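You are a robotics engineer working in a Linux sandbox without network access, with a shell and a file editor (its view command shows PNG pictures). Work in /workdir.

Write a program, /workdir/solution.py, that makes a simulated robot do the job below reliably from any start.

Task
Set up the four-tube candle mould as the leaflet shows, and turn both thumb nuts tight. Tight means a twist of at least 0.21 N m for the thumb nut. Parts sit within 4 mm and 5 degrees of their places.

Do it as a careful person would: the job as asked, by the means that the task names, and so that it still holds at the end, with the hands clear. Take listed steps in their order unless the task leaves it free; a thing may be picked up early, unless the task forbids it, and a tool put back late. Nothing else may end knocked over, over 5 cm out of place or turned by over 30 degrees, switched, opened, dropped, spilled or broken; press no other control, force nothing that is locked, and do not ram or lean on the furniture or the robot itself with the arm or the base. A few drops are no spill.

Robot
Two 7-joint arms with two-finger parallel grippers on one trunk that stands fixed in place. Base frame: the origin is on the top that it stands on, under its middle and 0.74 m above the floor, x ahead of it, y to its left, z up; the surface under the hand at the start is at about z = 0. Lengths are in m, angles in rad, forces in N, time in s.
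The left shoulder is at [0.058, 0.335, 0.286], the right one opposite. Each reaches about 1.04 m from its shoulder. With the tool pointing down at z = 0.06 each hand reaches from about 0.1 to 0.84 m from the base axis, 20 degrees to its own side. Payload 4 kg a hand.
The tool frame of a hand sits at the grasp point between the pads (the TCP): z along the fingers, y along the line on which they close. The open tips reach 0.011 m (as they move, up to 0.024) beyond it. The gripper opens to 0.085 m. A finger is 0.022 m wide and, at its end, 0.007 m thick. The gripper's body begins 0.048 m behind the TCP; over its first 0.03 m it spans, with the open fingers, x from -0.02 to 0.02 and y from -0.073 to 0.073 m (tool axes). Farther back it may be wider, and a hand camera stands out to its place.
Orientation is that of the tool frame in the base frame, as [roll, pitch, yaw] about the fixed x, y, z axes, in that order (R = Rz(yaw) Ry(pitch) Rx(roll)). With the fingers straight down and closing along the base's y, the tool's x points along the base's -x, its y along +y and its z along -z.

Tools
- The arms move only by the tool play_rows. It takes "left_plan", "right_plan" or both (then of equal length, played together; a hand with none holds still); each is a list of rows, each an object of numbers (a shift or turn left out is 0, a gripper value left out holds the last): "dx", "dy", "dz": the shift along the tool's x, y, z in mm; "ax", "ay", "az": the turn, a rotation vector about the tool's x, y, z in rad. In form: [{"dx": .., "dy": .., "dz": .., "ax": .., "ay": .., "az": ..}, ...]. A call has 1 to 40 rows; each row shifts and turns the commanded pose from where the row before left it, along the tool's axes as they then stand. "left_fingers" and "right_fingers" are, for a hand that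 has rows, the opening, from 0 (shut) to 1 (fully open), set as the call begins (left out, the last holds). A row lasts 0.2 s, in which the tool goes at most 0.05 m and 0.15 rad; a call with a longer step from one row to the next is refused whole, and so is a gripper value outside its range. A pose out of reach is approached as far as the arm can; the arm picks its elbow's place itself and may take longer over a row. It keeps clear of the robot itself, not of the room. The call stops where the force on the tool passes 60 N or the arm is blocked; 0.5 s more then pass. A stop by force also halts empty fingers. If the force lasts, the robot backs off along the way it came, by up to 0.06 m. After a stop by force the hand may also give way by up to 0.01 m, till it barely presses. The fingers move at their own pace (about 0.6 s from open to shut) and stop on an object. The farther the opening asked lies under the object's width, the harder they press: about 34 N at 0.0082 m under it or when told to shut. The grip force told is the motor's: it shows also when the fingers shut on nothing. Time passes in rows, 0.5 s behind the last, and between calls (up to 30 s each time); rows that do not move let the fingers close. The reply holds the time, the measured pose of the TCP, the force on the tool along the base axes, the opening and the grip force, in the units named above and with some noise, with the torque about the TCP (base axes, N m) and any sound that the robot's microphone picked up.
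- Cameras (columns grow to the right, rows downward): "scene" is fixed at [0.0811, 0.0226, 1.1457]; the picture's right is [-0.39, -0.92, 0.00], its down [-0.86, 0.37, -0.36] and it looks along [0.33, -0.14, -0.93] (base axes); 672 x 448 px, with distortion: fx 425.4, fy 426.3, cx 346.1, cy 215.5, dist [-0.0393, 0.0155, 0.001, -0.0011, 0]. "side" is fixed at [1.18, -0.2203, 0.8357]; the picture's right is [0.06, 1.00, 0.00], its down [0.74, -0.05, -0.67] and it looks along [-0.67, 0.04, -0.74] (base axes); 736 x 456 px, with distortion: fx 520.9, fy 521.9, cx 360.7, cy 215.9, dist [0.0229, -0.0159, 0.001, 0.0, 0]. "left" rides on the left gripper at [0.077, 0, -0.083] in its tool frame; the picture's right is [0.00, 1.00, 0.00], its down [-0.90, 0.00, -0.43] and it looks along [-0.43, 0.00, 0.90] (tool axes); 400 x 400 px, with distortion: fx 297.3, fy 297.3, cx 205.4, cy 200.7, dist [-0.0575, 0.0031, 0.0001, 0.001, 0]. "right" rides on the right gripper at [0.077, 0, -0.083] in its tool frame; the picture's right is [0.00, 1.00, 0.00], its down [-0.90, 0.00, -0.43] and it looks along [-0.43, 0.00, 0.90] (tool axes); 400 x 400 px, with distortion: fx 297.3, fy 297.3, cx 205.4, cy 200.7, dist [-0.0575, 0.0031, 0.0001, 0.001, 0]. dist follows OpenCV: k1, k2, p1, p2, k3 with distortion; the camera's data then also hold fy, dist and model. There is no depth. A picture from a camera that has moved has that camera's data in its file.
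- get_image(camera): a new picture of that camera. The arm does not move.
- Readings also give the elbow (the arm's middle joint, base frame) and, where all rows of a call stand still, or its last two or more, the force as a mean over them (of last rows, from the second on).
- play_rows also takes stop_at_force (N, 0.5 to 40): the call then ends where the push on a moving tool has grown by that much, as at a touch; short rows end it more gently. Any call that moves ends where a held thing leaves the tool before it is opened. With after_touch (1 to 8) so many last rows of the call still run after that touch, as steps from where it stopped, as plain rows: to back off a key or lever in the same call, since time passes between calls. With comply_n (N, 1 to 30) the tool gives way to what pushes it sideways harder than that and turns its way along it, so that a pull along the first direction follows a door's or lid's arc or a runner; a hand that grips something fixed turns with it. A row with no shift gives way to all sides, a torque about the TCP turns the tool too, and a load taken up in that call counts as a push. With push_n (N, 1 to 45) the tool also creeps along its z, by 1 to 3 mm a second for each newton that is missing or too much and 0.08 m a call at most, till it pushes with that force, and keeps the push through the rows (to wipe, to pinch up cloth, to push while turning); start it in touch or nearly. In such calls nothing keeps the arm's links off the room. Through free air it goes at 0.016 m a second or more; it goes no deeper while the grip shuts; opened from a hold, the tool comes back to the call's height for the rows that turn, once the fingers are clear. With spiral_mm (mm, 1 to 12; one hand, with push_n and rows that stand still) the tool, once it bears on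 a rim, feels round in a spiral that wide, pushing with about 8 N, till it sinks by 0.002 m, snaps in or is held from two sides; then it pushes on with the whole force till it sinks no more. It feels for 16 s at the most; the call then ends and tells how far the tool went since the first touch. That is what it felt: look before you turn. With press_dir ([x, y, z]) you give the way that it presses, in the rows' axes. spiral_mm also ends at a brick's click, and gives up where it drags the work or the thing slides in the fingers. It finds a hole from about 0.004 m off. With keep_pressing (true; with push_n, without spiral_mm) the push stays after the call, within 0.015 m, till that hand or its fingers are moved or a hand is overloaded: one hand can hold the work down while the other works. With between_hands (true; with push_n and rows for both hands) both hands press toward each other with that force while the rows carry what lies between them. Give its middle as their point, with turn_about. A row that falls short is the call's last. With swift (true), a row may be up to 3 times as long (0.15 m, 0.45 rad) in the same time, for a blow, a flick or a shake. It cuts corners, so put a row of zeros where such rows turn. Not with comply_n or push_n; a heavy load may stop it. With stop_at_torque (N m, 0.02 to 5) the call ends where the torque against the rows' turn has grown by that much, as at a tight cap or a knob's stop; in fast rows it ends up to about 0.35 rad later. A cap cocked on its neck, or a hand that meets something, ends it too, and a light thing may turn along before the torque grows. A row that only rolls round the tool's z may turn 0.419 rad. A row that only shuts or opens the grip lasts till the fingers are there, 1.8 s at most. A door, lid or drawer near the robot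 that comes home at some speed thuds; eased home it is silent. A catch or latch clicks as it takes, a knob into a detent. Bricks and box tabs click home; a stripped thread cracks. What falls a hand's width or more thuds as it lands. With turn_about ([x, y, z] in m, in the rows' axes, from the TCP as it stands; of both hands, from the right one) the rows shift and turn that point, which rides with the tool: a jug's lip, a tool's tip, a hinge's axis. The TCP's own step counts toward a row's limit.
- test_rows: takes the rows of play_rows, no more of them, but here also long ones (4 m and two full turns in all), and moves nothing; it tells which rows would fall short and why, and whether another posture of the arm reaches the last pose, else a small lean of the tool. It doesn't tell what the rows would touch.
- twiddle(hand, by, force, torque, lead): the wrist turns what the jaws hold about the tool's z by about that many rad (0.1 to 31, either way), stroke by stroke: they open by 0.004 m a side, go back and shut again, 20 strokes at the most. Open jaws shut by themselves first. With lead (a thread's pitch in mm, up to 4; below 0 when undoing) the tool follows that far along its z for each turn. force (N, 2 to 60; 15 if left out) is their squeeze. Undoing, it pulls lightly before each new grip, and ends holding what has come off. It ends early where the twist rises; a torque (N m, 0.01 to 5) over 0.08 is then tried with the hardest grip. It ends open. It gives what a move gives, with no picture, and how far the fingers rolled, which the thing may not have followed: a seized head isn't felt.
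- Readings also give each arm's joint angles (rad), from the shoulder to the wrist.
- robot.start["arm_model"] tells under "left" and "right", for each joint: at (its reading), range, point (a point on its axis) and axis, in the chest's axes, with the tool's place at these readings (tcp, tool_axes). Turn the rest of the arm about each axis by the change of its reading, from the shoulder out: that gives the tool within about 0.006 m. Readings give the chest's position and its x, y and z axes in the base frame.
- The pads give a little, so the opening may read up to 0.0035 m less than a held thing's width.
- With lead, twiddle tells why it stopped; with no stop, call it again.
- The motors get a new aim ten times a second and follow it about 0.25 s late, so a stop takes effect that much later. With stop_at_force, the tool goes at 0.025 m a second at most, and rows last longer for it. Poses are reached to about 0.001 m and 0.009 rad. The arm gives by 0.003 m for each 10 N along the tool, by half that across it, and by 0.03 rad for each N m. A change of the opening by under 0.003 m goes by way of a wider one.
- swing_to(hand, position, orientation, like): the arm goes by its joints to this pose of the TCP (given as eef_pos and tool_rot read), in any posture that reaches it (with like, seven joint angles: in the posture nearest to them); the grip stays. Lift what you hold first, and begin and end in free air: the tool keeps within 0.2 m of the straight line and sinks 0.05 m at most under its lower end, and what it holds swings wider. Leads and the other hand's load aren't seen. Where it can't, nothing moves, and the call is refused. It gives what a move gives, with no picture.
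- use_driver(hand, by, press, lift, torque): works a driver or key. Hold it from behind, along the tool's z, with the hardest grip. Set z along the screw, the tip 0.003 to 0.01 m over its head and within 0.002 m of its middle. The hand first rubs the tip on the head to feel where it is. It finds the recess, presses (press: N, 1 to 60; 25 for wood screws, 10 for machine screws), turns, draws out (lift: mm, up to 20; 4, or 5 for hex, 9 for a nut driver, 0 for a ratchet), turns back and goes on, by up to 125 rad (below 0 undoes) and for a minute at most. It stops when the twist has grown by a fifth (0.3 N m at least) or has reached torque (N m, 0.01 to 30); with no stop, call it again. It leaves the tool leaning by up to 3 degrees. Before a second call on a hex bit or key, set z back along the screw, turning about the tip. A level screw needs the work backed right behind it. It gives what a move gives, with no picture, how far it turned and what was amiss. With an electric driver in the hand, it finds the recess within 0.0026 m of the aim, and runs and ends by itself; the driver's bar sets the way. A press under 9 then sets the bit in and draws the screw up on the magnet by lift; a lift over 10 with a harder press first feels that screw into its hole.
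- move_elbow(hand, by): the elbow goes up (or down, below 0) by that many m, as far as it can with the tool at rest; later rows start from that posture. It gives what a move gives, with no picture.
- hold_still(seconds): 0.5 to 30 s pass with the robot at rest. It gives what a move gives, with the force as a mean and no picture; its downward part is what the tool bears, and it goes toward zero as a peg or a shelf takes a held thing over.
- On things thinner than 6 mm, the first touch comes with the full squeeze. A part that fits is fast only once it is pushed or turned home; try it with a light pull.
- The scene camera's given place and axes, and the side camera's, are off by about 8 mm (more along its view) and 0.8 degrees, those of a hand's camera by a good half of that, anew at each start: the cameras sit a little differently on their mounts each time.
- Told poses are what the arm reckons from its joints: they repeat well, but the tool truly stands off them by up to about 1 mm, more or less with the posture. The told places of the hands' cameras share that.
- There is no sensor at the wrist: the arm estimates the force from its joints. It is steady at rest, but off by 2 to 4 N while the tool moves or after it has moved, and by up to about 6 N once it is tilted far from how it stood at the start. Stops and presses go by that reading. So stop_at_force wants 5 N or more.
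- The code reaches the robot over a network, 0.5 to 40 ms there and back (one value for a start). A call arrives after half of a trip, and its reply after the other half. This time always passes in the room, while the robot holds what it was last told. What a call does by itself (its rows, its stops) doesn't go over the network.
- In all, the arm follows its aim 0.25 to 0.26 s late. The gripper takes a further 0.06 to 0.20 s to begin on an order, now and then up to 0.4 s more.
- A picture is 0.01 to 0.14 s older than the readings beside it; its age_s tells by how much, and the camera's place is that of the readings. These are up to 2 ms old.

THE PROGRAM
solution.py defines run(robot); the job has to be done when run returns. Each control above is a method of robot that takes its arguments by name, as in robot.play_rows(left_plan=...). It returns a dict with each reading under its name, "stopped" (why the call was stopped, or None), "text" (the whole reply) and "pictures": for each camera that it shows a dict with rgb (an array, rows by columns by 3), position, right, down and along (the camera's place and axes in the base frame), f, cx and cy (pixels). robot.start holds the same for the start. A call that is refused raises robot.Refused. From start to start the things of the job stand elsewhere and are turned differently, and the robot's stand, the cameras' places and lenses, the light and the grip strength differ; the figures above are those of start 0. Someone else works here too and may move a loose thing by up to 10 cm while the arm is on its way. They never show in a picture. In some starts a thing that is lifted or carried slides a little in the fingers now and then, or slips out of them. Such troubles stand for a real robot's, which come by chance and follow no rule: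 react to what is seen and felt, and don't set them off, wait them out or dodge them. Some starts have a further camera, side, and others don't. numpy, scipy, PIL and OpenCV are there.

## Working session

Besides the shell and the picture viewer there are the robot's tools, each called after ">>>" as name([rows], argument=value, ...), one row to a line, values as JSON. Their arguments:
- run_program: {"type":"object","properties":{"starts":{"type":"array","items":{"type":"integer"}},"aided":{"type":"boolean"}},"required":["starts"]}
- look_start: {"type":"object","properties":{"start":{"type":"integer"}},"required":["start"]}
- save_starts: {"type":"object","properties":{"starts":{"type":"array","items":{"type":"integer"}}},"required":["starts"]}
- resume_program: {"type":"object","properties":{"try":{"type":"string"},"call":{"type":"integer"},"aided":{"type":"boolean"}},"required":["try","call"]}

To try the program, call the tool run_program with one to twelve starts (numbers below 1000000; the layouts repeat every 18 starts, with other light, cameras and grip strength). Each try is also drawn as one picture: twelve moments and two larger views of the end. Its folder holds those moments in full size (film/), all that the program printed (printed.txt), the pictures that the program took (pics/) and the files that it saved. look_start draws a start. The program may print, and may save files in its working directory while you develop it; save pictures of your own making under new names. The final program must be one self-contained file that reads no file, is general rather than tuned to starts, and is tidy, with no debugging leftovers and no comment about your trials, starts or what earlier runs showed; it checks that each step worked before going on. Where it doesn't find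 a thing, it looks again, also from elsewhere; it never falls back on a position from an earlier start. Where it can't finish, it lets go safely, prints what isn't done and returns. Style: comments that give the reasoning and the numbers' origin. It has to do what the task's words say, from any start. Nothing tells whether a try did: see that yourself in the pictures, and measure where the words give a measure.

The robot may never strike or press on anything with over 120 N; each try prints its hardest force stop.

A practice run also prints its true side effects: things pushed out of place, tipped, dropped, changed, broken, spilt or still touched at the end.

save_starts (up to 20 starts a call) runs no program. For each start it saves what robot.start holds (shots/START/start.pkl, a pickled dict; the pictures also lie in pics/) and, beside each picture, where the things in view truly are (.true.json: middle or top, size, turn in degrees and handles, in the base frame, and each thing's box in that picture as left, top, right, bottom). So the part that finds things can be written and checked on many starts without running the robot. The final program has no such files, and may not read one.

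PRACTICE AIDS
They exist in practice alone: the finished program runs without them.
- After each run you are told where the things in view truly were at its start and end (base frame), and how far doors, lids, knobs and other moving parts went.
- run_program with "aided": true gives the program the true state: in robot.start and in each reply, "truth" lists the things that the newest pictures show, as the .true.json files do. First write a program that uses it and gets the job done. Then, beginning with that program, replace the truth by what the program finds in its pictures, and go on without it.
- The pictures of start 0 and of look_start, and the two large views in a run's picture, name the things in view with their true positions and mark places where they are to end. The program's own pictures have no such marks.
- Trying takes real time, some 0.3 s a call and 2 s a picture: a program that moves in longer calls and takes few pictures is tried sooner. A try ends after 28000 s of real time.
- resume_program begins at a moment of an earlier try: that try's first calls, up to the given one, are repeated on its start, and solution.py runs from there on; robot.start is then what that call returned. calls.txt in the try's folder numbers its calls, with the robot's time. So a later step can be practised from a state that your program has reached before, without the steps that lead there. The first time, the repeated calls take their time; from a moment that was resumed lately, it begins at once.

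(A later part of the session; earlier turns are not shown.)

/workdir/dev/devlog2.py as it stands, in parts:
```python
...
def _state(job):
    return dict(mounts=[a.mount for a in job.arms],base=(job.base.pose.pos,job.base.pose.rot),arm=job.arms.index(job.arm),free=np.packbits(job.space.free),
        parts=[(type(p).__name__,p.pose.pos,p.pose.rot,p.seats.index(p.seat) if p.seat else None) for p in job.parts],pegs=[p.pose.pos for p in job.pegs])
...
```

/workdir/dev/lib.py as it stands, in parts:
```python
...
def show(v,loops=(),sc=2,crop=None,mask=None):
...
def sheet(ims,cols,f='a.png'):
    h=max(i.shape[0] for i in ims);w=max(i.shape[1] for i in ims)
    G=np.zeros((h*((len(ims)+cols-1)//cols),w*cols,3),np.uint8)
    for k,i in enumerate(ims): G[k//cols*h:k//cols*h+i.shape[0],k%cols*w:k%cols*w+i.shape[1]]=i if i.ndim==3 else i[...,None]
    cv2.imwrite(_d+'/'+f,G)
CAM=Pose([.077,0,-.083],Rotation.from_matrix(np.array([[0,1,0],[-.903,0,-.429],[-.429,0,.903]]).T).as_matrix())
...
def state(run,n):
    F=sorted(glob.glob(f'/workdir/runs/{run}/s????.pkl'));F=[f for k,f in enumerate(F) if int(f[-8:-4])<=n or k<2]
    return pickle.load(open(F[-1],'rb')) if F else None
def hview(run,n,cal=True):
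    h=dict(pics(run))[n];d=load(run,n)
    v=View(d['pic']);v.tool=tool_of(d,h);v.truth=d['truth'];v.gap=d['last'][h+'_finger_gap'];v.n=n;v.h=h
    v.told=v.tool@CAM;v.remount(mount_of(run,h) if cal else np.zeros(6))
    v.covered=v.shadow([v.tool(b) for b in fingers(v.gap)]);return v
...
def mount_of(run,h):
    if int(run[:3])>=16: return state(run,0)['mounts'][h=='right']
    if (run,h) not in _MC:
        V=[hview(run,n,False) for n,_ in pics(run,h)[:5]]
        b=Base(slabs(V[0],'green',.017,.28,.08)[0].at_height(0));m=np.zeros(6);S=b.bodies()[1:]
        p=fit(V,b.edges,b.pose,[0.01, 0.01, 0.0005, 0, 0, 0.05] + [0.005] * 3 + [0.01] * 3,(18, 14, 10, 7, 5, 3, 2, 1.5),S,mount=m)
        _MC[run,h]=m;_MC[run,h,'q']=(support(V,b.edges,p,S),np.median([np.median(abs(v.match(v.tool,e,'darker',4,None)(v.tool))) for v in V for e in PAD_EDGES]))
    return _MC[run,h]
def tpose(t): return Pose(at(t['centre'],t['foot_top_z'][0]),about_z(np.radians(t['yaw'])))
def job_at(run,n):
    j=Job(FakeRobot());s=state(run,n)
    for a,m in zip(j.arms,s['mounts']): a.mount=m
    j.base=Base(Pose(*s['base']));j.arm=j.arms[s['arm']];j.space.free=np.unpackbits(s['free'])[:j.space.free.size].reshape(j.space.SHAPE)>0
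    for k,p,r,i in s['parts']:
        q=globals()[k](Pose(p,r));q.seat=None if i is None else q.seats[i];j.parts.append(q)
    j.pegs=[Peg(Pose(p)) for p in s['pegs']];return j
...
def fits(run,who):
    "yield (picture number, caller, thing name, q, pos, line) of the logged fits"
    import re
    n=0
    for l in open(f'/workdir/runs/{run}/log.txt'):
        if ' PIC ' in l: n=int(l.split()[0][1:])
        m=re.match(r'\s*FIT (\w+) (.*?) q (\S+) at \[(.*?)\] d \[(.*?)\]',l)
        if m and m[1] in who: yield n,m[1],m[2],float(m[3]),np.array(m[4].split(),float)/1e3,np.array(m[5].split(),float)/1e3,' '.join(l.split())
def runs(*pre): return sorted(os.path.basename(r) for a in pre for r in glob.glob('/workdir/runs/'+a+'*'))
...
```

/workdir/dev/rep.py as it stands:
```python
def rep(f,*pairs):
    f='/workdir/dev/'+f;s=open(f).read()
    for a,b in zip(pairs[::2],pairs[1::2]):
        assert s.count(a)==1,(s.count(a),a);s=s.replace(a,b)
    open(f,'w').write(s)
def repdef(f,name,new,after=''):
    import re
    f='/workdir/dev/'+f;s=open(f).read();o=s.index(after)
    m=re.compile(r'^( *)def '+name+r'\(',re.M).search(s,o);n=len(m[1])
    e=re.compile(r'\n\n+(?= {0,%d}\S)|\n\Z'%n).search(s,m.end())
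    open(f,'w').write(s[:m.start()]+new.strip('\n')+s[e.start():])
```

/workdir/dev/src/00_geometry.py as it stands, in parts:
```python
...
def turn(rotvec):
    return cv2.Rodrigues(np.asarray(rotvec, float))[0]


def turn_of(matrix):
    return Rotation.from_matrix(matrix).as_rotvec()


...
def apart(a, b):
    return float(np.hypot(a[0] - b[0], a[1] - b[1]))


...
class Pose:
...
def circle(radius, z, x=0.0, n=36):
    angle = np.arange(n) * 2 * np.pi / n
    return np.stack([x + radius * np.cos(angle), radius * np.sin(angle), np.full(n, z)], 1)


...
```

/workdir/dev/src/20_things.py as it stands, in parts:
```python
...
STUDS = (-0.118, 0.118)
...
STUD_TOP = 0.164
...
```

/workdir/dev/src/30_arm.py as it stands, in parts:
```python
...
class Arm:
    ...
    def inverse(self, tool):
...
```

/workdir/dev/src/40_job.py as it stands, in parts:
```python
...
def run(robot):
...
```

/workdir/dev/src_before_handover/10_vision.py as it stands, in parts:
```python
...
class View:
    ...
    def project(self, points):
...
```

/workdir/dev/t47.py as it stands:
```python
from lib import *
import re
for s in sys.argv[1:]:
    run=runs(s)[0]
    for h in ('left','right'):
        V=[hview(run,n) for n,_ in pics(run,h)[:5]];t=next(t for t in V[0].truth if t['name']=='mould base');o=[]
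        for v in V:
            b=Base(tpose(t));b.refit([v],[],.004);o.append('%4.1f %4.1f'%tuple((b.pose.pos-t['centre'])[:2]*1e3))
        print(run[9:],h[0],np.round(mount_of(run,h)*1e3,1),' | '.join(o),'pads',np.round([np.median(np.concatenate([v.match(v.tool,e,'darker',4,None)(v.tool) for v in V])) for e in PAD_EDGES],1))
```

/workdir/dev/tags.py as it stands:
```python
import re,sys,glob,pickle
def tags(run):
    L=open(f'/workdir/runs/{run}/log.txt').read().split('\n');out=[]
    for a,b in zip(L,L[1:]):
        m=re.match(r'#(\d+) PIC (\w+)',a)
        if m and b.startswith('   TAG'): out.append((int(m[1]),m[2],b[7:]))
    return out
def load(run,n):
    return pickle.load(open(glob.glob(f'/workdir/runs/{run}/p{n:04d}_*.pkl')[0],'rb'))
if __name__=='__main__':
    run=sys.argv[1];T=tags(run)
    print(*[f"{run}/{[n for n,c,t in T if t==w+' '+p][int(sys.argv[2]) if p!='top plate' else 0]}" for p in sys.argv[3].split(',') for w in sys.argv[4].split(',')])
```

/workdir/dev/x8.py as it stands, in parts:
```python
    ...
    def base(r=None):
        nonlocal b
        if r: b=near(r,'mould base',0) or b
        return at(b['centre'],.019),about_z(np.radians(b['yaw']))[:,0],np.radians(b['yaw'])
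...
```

View /workdir/dev/a.png

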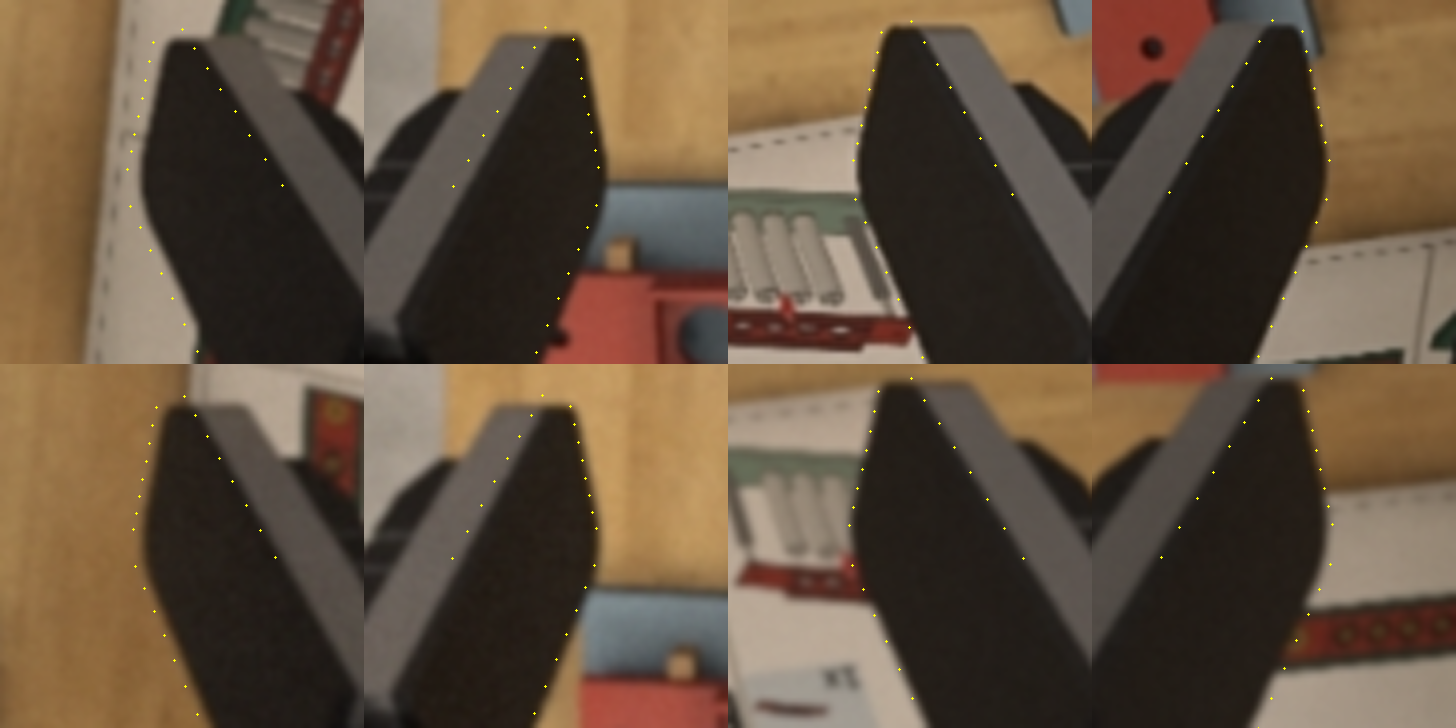

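```bash
cd /workdir/dev; export OMP_NUM_THREADS=1; python3 - <<'E'
from rep import *
rep('lib.py',"    if int(run[:3])>=16: return state(run,0)['mounts'][h=='right']\n","""    if int(run[:3])>=23:
        s=state(run,0);m=s['mounts'][h=='right'];L=CAM.inverse()@Pose(*s['lens'][h=='right'])@Pose(m[:3],turn(m[3:]));return np.append(L.pos,turn_of(L.rot))
    if 16<=int(run[:3])<22: return state(run,0)['mounts'][h=='right']
""")
rep('devlog2.py',"return dict(mounts=","return dict(lens=[(a.lens.pos,a.lens.rot) for a in job.arms],mounts=")
E
python3 t47.py 022_start300 022_start303 022_start305 022_start306 022_start308 022_start309 022_start310; grep -n "install top plate" ../runs/022_start308/log.txt; grep -a -B1 "install top plate" ../runs/022_start308/log.txt | cut -c1-100
```

```text
300 l [-2.8  2.1 -0.6 -0.4 13.4  4.8] -0.7 -0.0 | -0.1  0.7 | -1.2  0.9 | -0.6  0.3 | -0.6  0.6 pads [ 0.1  0.2 -0.   0.  -0.   0.1]
300 r [ 0.1 -1.2  3.4 -3.2  3.7 -4.8] -0.6  0.6 | -0.8  0.1 | -1.0 -0.2 | -0.8  0.1 | -0.6 -0.1 pads [-0.   0.  -0.1 -0.1 -0.1 -0. ]
303 l [ 3.3 -1.9 -1.  -3.9  1.6 -3.7] -0.2  0.3 |  0.1  0.0 | -0.0  0.3 | -0.1  0.0 | -0.3  0.1 pads [ 0.1  0.2  0.   0.1 -0.1  0.1]
303 r [-0.1  1.1  7.4  0.8  0.  -0.4]  0.2 -0.8 |  0.7 -0.7 |  0.5 -1.1 |  1.0 -1.2 |  0.7 -1.0 pads [ 0.1  0.2 -0.   0.  -0.   0.1]
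305 l [ 2.   1.5  6.5  2.8  2.5 -7.6]  2.5  0.3 |  1.0 -0.1 |  1.6  0.4 |  1.3  0.2 |  2.3  0.4 pads [-0. -0. -0. -0.  0.  0.]
305 r [-5.  -1.6 -4.3 -3.7 10.6 -1.2] -0.2  0.8 | -0.1  0.8 | -0.2  0.7 | -0.0  0.8 |  0.0  0.7 pads [-0.  -0.  -0.1 -0.1 -0.1 -0.1]
306 l [ 1.6  2.5 -3.6 -3.1 -3.5  7.1]  1.0  1.1 |  1.3  0.9 |  0.8  1.1 |  0.6  0.5 |  0.7  0.7 pads [ 0.1  0.2 -0.1  0.1 -0.2  0.2]
306 r [-3.3 -4.1  4.7 -6.4 -1.7 -1.3]  1.8 -0.3 |  1.5 -0.5 |  1.9 -0.3 |  1.7 -0.2 |  2.1 -0.2 pads [-0.1 -0.1 -0.1 -0.1 -0.2 -0.1]
308 l [  2.2   0.   -2.6 -14.3  13.9  -0.4]  0.0 -1.0 |  0.1 -1.0 |  0.3 -1.3 |  0.3 -1.1 |  0.3 -1.0 pads [-0.   0.1 -0.1 -0.1 -0.3  0.1]
308 r [ -6.2  -1.    3.6 -13.4  -6.1   2.8]  1.8 -1.6 |  0.7 -2.0 |  2.1 -1.1 |  2.2 -0.6 |  2.2 -1.0 pads [-0.   0.  -0.1 -0.1 -0.3 -0. ]
309 l [-0.1 -2.5 -2.9 -0.2  2.7  9.2]  1.3 -0.1 |  0.7 -0.3 |  0.5  0.1 |  0.7 -0.2 |  0.4 -0.7 pads [0.1 0.1 0.1 0.1 0.1 0.2]
309 r [ 0.9 -0.8 -0.9 -8.2 -4.3  1.1]  0.3 -0.4 |  0.4 -0.3 | -0.1 -0.2 |  0.2 -0.7 |  0.2 -0.7 pads [-0.  -0.1  0.   0.  -0.1 -0.1]
310 l [-2.2  2.6  1.7  2.9  7.1 -2.9]  1.0  0.1 |  0.5  0.1 |  1.2 -0.2 |  0.7  0.3 |  1.1 -0.1 pads [ 0.  -0.1  0.1  0.  -0.  -0. ]
310 r [ -1.8  -2.2 -10.5  -3.4  -4.1   8.4]  1.0  0.4 |  1.1  0.4 |  0.3  0.4 |  1.1  0.1 |  0.4  0.6 pads [-0.  -0.  -0.1 -0.  -0.1 -0. ]
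1461:>> install top plate 
1600:>> install top plate 
1959:>> install top plate 
2318:>> install top plate 
2391:>> install top plate 
<< install cpu 1.0 
>> install top plate 
--
      thumb nut [501. 194.   0.] tilt 0 q 0.72 err [ 1.8 -0.1 -0.5] ttilt 0.0 z 8 yaw -3
>> install top plate 
--
      top plate [299. 191.  21.] tilt 0 q 0.93 err [ 0.3 -1.6  0.2] ttilt 0.0 dyaw -0.12
>> install top plate 
--
      top plate [300. 192.  20.] tilt 0 q 0.93 err [-0.2 -1.  -0.6] ttilt 0.0 dyaw -0.15
>> install top plate 
--
      thumb nut [272.  22.  15.] tilt 0 q 0.48 err [20.   1.3 14.3] ttilt 0.0 z 8 yaw 173
>> install top plate 
```

```bash
cd /workdir/dev; sed -n 1461,1500p ../runs/022_start308/log.txt | grep -v PIC | sed -e "s/  */ /g; s/stopped in row [0-9]* ([a-z]* hand)/STOP/; s/: the force on the tool changed.*//; s/play_ //; s/'//g; s/ r \[[^]]*\]//; s/ q \[.*\]//" | cut -c1-170; echo; grep -a -n -e "FIT.*top plate" -e TROUBLE -e "FIT track_base" ../runs/022_start308/log.txt | awk -F: '$1>1500 && $1<1700' | sed 's/  */ /g' | cut -c1-150
```

```text
>> install top plate 
>> plan top plate 
<< plan cpu 0.0 (right, pick tilt 0.00 yaw 0.82 h 0.016)
>> fetch right top plate 
#810 [1213] swing r {} p [298.1 191.3 218.6] F [ 1.2 -1.1 1.7] M [ 0.11 0.06 -0.16] g 85.1 0.1
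#811 [1214] r {right_fingers: 0.847, n: 3} p [298.2 191.2 218.5] F [ 1.1 -0.7 1.5] M [ 0.08 0.04 -0.15] g 72.0 0.1
 FIT fetch top plate q 0.98 at [298. 190.3 19.6] d [ 0. -1. 0.] tilt 0.0 err [ 1. -0.7 -1.4] ttilt 0.0 dyaw 0.10
#813 [1216] r {n: 7} p [298.3 190.4 63.6] F [ 2.2 -1.5 3.3] M [ 0.18 0.24 -0.08] g 72.0 0.0
 FIT fetch top plate q 0.84 at [296.8 190.3 19.6] d [-1.2 0.1 0. ] tilt 0.0 err [-0.2 -0.7 -1.4] ttilt 0.0 dyaw 0.15
#815 [1218] r {n: 2} p [297.1 190.1 63.8] F [ 1.8 -1.6 2.8] M [ 0.18 0.14 -0.1 ] g 72.0 0.1
#816 [1219] r {stop_at_force: 7, n: 6} p [296.9 190.3 35. ] F [-1.2 -2. 0.8] M [ 0.24 -0.26 -0.05] g 72.0 0.1
#817 [1221] r {right_fingers: 0.0, n: 3} p [296.9 190.2 35.2] F [-0.2 -1.3 0.6] M [ 0.27 -0.21 0.05] g 51.7 30.6
#818 [1222] r {n: 1} p [296.9 190.3 35.2] F [-0.1 -1.4 0. ] M [ 0.32 -0.11 -0.05] g 51.7 31.0
#819 [1223] r {n: 5} p [297.2 190. 60.3] F [ 0. -1.5 -2.8] M [ 0.2 -0.14 -0.23] g 51.7 30.8
#820 [1225] r {n: 7} p [297.1 189.8 217.7] F [ 0.3 -0.8 -3.1] M [ 0.07 0.02 -0.04] g 51.7 30.8
>> insert right top plate 
 FIT refit_held top plate q 0.76 at [297.1 189.9 203.5] d [-0. -0. 1.4] tilt 0.2 err [-0.9 -1.2 -0.5] ttilt 0.0 dyaw 0.44
 FIT refit_held top plate q 0.54 at [297. 189.4 202.1] d [-0.1 -0.4 0. ] tilt 0.2 err [-1. -1.6 -1.9] ttilt 0.0 dyaw 0.51
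#822 [1227] swing r {} p [449.7 0.4 219. ] F [ 0.8 0.8 -1.8] M [-0.25 0.01 -0.2 ] g 51.7 30.4
 FIT refit_held top plate q 0.68 at [449.7 0. 204.6] d [ 0. -0. 1.2] tilt 0.1 err [-0.3 -2. -0.4] ttilt 0.0 dyaw 0.19
 FIT refit_held top plate q 0.56 at [449.6 -0.1 203.4] d [-0.1 -0.1 0. ] tilt 0.1 err [-0.4 -2.1 -1.6] ttilt 0.0 dyaw 0.34
#824 [1228] r {n: 1} p [449.7 0.7 218.8] F [ 0.9 0.2 -1.9] M [-0.15 0.03 -0.23] g 51.7 30.5
#825 [1230] r {stop_at_force: 7, n: 6} p [450.4 0.6 189.1] F [ 1.4 -1.7 -1.5] M [ 0.13 0.15 -0.14] g 51.7 31.1
 FIT refit_held top plate q 0.64 at [450.3 0.1 174.5] d [-0. -0. 1.] tilt 0.2 err [-0.7 -1.9 -0.5] ttilt 0.0 dyaw -0.02
 FIT refit_held top plate q 0.58 at [449.6 -0.4 173.5] d [-0.7 -0.5 0. ] tilt 0.2 err [-1.4 -2.4 -1.5] ttilt 0.0 dyaw 0.14
#827 [1231] r {n: 1} p [450.9 1.3 189.5] F [ 1.1 -2.5 -1.5] M [ 0.23 0.13 -0.18] g 51.7 30.7
#828 [1232] r {stop_at_force: 12, n: 10} p [451. 1.2 178.1] F [ 1.7 -0.7 -2.1] M [-0.03 0.17 -0.1 ] g 51.7 30.2 STOP
#829 [1233] r {n: 1} p [450.8 1. 186.3] F [ 0.9 -0.9 -2. ] M [ 0.04 0. -0.07] g 51.7 31.0
 FIT refit_held top plate q 0.57 at [450. -0. 171.1] d [-0. -0. 0.4] tilt 0.1 err [-1. -2. -0.9] ttilt 0.0 dyaw -0.86
 FIT refit_held top plate q 0.57 at [450.1 -0.4 170.7] d [ 0.1 -0.4 0. ] tilt 0.1 err [-0.9 -2.4 -1.3] ttilt 0.0 dyaw -1.18
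#831 [1234] r {n: 1} p [451. 1.1 185.1] F [ 0.8 -0.4 -2.1] M [-0.01 0.03 -0.02] g 51.7 30.8
#832 [1235] r {stop_at_force: 12, n: 10} p [451.2 1.2 177.9] F [ 0.9 -0.8 -1.7] M [ 0. 0.03 -0.05] g 51.7 30.2 STOP
#833 [1236] r {n: 1} p [450.5 0.6 185.5] F [ 0.5 -1.6 -2.3] M [ 0.13 -0.01 -0.16] g 51.7 30.5
#834 [1237] r {n: 1} p [450.6 2.3 185.3] F [ 0.5 -0.8 -1.9] M [ 0.04 -0.02 -0.16] g 51.7 30.8

1519: FIT refit_held top plate q 0.56 at [450.6 -1.1 170.7] d [-0. 0. 0.4] tilt 0.2 err [-1.5 -3.1 -1.3] ttilt 0.0 dyaw -0.75
1520: FIT refit_held top plate q 0.54 at [450.3 -1.2 170.3] d [-0.2 -0.1 0. ] tilt 0.2 err [-1.7 -3.2 -1.7] ttilt 0.0 dyaw -0.59
1551:!! TROUBLE insert the top plate does not go into its place
1552:!! TROUBLE install the top plate does not go into its place
1559: FIT refit_held top plate q 0.57 at [297.1 190.7 203. ] d [-0. -0. 0.5] tilt 0.2 err [-1.9 -2.3 -2. ] ttilt 1.0 dyaw -0.22
1560: FIT refit_held top plate q 0.45 at [297.1 190.7 202.5] d [0. 0. 0.] tilt 0.2 err [-1.9 -2.3 -2.5] ttilt 1.0 dyaw -1.01
1574: FIT confirm top plate q 0.97 at [300.9 192.5 20.9] d [-1. -0.2 1.9] tilt 0.0 err [ 1.9 -0.5 -0.1] ttilt 0.0 dyaw -0.32
1575: FIT confirm top plate q 0.97 at [300.9 192.5 20.9] d [0.2 0.1 1.9] tilt 0.0 err [ 1.9 -0.5 -0.1] ttilt 0.0 dyaw -0.32
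1576: FIT confirm top plate q 0.97 at [300.9 192.5 20.9] d [1.3 0.3 1.9] tilt 0.0 err [ 1.9 -0.5 -0.1] ttilt 0.0 dyaw -0.32
1590: FIT track_base mould base q 0.97 at [449.7 0.1 -0. ] d [-0.3 0.1 -0. ] tilt 0.0 err [ 1.7 -0.9 -0. ] ttilt 0.0 dyaw 0.48
1591: FIT confirm top plate q 0.91 at [299.6 192.9 19.8] d [ 1.2 -1.3 0.8] tilt 0.0 err [ 0.6 -0.1 -1.2] ttilt 0.0 dyaw -0.09
1592: FIT confirm top plate q 0.91 at [299.6 192.9 19.8] d [ 1.5 -0.5 0.8] tilt 0.0 err [ 0.6 -0.1 -1.2] ttilt 0.0 dyaw -0.09
1593: FIT confirm top plate q 0.91 at [299.6 192.9 19.8] d [1.7 0.8 0.8] tilt 0.0 err [ 0.6 -0.1 -1.2] ttilt 0.0 dyaw -0.10
1607: FIT fetch top plate q 0.98 at [299.9 192.1 19.8] d [ 0.4 -0.8 0. ] tilt 0.0 err [ 0.9 -0.9 -1.2] ttilt 0.0 dyaw -0.24
1610: FIT fetch top plate q 0.83 at [298.3 191.6 19.8] d [-1.6 -0.4 0. ] tilt 0.0 err [-0.7 -1.4 -1.2] ttilt 0.0 dyaw -0.26
1619: FIT refit_held top plate q 0.75 at [298.3 191.2 204.4] d [0. 0. 0.9] tilt 0.4 err [-0.8 -0.7 -0.6] ttilt 0.0 dyaw -0.08
1620: FIT refit_held top plate q 0.66 at [298.4 191.1 203.5] d [ 0.1 -0.2 0. ] tilt 0.4 err [-0.6 -0.9 -1.5] ttilt 0.0 dyaw -0.12
1623: FIT refit_held top plate q 0.72 at [449.6 -0.2 205.1] d [0. 0. 0.9] tilt 0.0 err [-0.4 -1.2 -0.9] ttilt 0.0 dyaw 0.49
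1624: FIT refit_held top plate q 0.66 at [449.4 -0.4 204.2] d [-0.1 -0.1 0. ] tilt 0.0 err [-0.6 -1.4 -1.8] ttilt 0.0 dyaw 1.00
1628: FIT refit_held top plate q 0.64 at [449.6 0.6 174.5] d [0. 0. 0.7] tilt 0.0 err [-0.4 -1.4 -0.5] ttilt 0.0 dyaw -0.13
1629: FIT refit_held top plate q 0.55 at [449.6 0.8 173.8] d [0. 0.1 0. ] tilt 0.0 err [-0.4 -1.2 -1.2] ttilt 0.0 dyaw 0.11
1634: FIT refit_held top plate q 0.65 at [449.7 -0. 171.2] d [-0. -0. 0.9] tilt 0.0 err [-0.3 -1. -0.8] ttilt 0.0 dyaw 0.39
1635: FIT refit_held top plate q 0.57 at [449.6 -0. 170.3] d [-0. 0. 0.] tilt 0.0 err [-0.4 -1. -1.7] ttilt 0.0 dyaw 0.36
1658: FIT refit_held top plate q 0.66 at [448.7 -0.4 149.9] d [0. 0. 1.] tilt 0.0 err [-0.3 -1.4 -0.1] ttilt 0.0 dyaw 1.22
1659: FIT refit_held top plate q 0.60 at [447.9 -1. 149. ] d [-0.9 -0.6 0. ] tilt 0.0 err [-1.1 -2. -1. ] ttilt 0.0 dyaw 1.20
1690:!! TROUBLE insert the top plate does not go into its place
1691:!! TROUBLE install the top plate does not go into its place
1698: FIT refit_held top plate q 0.73 at [298.1 191.7 204.3] d [-0. -0. 0.9] tilt 0.1 err [-0.9 -1.3 -1.7] ttilt 0.0 dyaw 0.91
1699: FIT refit_held top plate q 0.61 at [298.4 191.5 203.5] d [ 0.4 -0.2 0. ] tilt 0.1 err [-0.5 -1.5 -2.5] ttilt 0.0 dyaw 1.04
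```

```bash
cd /workdir/dev; export OMP_NUM_THREADS=1; cat > t52.py <<'E'
from lib import *
run='022_start308'
F=[f for f in fits(run,('refit_held',)) if f[2]=='top plate']
N=sorted({f[0]:f[4][2] for f in F}.items());print([(n,round(z*1e3)) for n,z in N])
ims=[]
for n,z in [x for x in N if x[1]<.172][:6]:
    v=hview(run,n);ims.append(show(v,[],1.2))
    b=tpose(next(t for t in v.truth if t['name']=='mould base')) if any(t['name']=='mould base' for t in v.truth) else None
    if b: print(n,[(t['name'][:7],np.round(b.inverse()(t['centre'])*1e3,1).tolist(),t['tilt']) for t in v.truth if t['name'] in('mould tube','top plate','mould base')])
sheet(ims,3)
E
python3 t52.py
```

```text
[(821, 202), (823, 203), (826, 174), (830, 171), (852, 170), (885, 202), (915, 204), (917, 204), (920, 174), (924, 170), (946, 149), (979, 204), (1121, 202), (1123, 203), (1126, 173), (1130, 158), (1152, 149), (1185, 202), (1325, 203), (1327, 203), (1330, 174), (1334, 160), (1364, 203), (1366, 203), (1369, 173), (1373, 172)]
830 [('mould b', [0.0, 0.0, 82.0], 0), ('mould t', [17.7, 1.0, 83.0], 0), ('mould t', [-18.4, 1.1, 83.0], 0), ('mould t', [57.3, 1.7, 83.0], 0), ('mould t', [-56.6, 0.4, 83.0], 0), ('top pla', [-2.9, 1.4, 181.0], 0)]
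852 [('mould b', [0.0, 0.0, 82.0], 0), ('mould t', [17.7, 1.0, 83.0], 0), ('mould t', [-18.4, 1.1, 83.0], 0), ('mould t', [57.3, 1.7, 83.0], 0), ('mould t', [-56.6, 0.4, 83.0], 0), ('top pla', [-3.6, 2.1, 181.0], 0)]
924 [('mould b', [0.0, 0.0, 82.0], 0), ('mould t', [17.7, 1.0, 83.0], 0), ('mould t', [-18.4, 1.1, 83.0], 0), ('mould t', [57.3, 1.7, 83.0], 0), ('mould t', [-56.6, 0.4, 83.0], 0), ('top pla', [-1.4, 1.4, 181.0], 0)]
946 [('mould b', [0.0, 0.0, 82.0], 0), ('mould t', [17.7, 1.0, 83.0], 0), ('mould t', [-18.4, 1.1, 83.0], 0), ('mould t', [57.3, 1.7, 83.0], 0), ('mould t', [-56.6, 0.4, 83.0], 0), ('top pla', [-0.7, 0.7, 159.0], 0)]
1130 [('mould b', [0.0, 0.0, 82.0], 0), ('mould t', [17.7, 1.0, 83.0], 0), ('mould t', [-18.4, 1.1, 83.0], 0), ('mould t', [57.3, 1.7, 83.0], 0), ('mould t', [-56.6, 0.4, 83.0], 0), ('top pla', [1.4, 1.4, 167.0], 6)]
1152 [('mould b', [0.0, 0.0, 82.0], 0), ('mould t', [17.7, 1.0, 83.0], 0), ('mould t', [-18.4, 1.1, 83.0], 0), ('mould t', [57.3, 1.7, 83.0], 0), ('mould t', [-56.6, 0.4, 83.0], 0), ('top pla', [1.4, 1.4, 159.0], 0)]
```

View /workdir/dev/a.png

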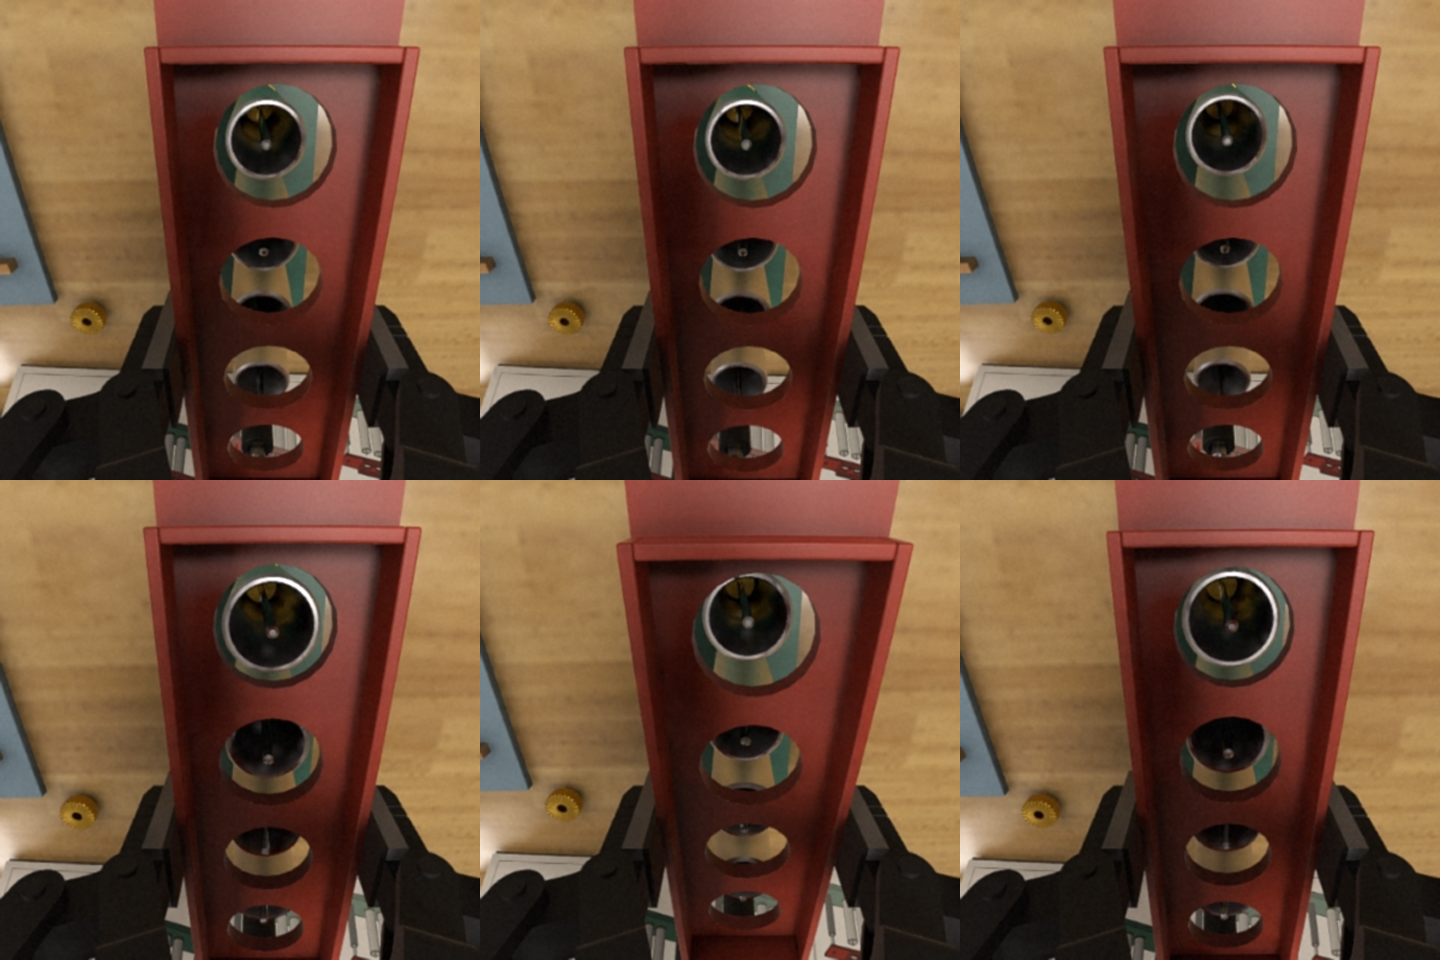

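```bash
cd /workdir/dev; export OMP_NUM_THREADS=1; cat > t53.py <<'E'
from lib import *
ims=[]
for run in runs('022'):
    F=[f for f in fits(run,('refit_held',)) if f[2]=='thumb nut']
    N=sorted({f[0]:f[4] for f in F}.items());k=0
    for n,p in N:
        j=job_at(run,n);s=min((j.base.pose([x,0,STUD_TOP]) for x in STUDS),key=lambda s:apart(s,p))
        if apart(s,p)<.006 and p[2]>.19 and k<2:
            k+=1;v=hview(run,n);ims.append(show(v,[circle(.004,0,n=8)+s],3,(v.project(s),40)))
sheet(ims,6)
E
python3 t53.py
```

```text
(no output)
```

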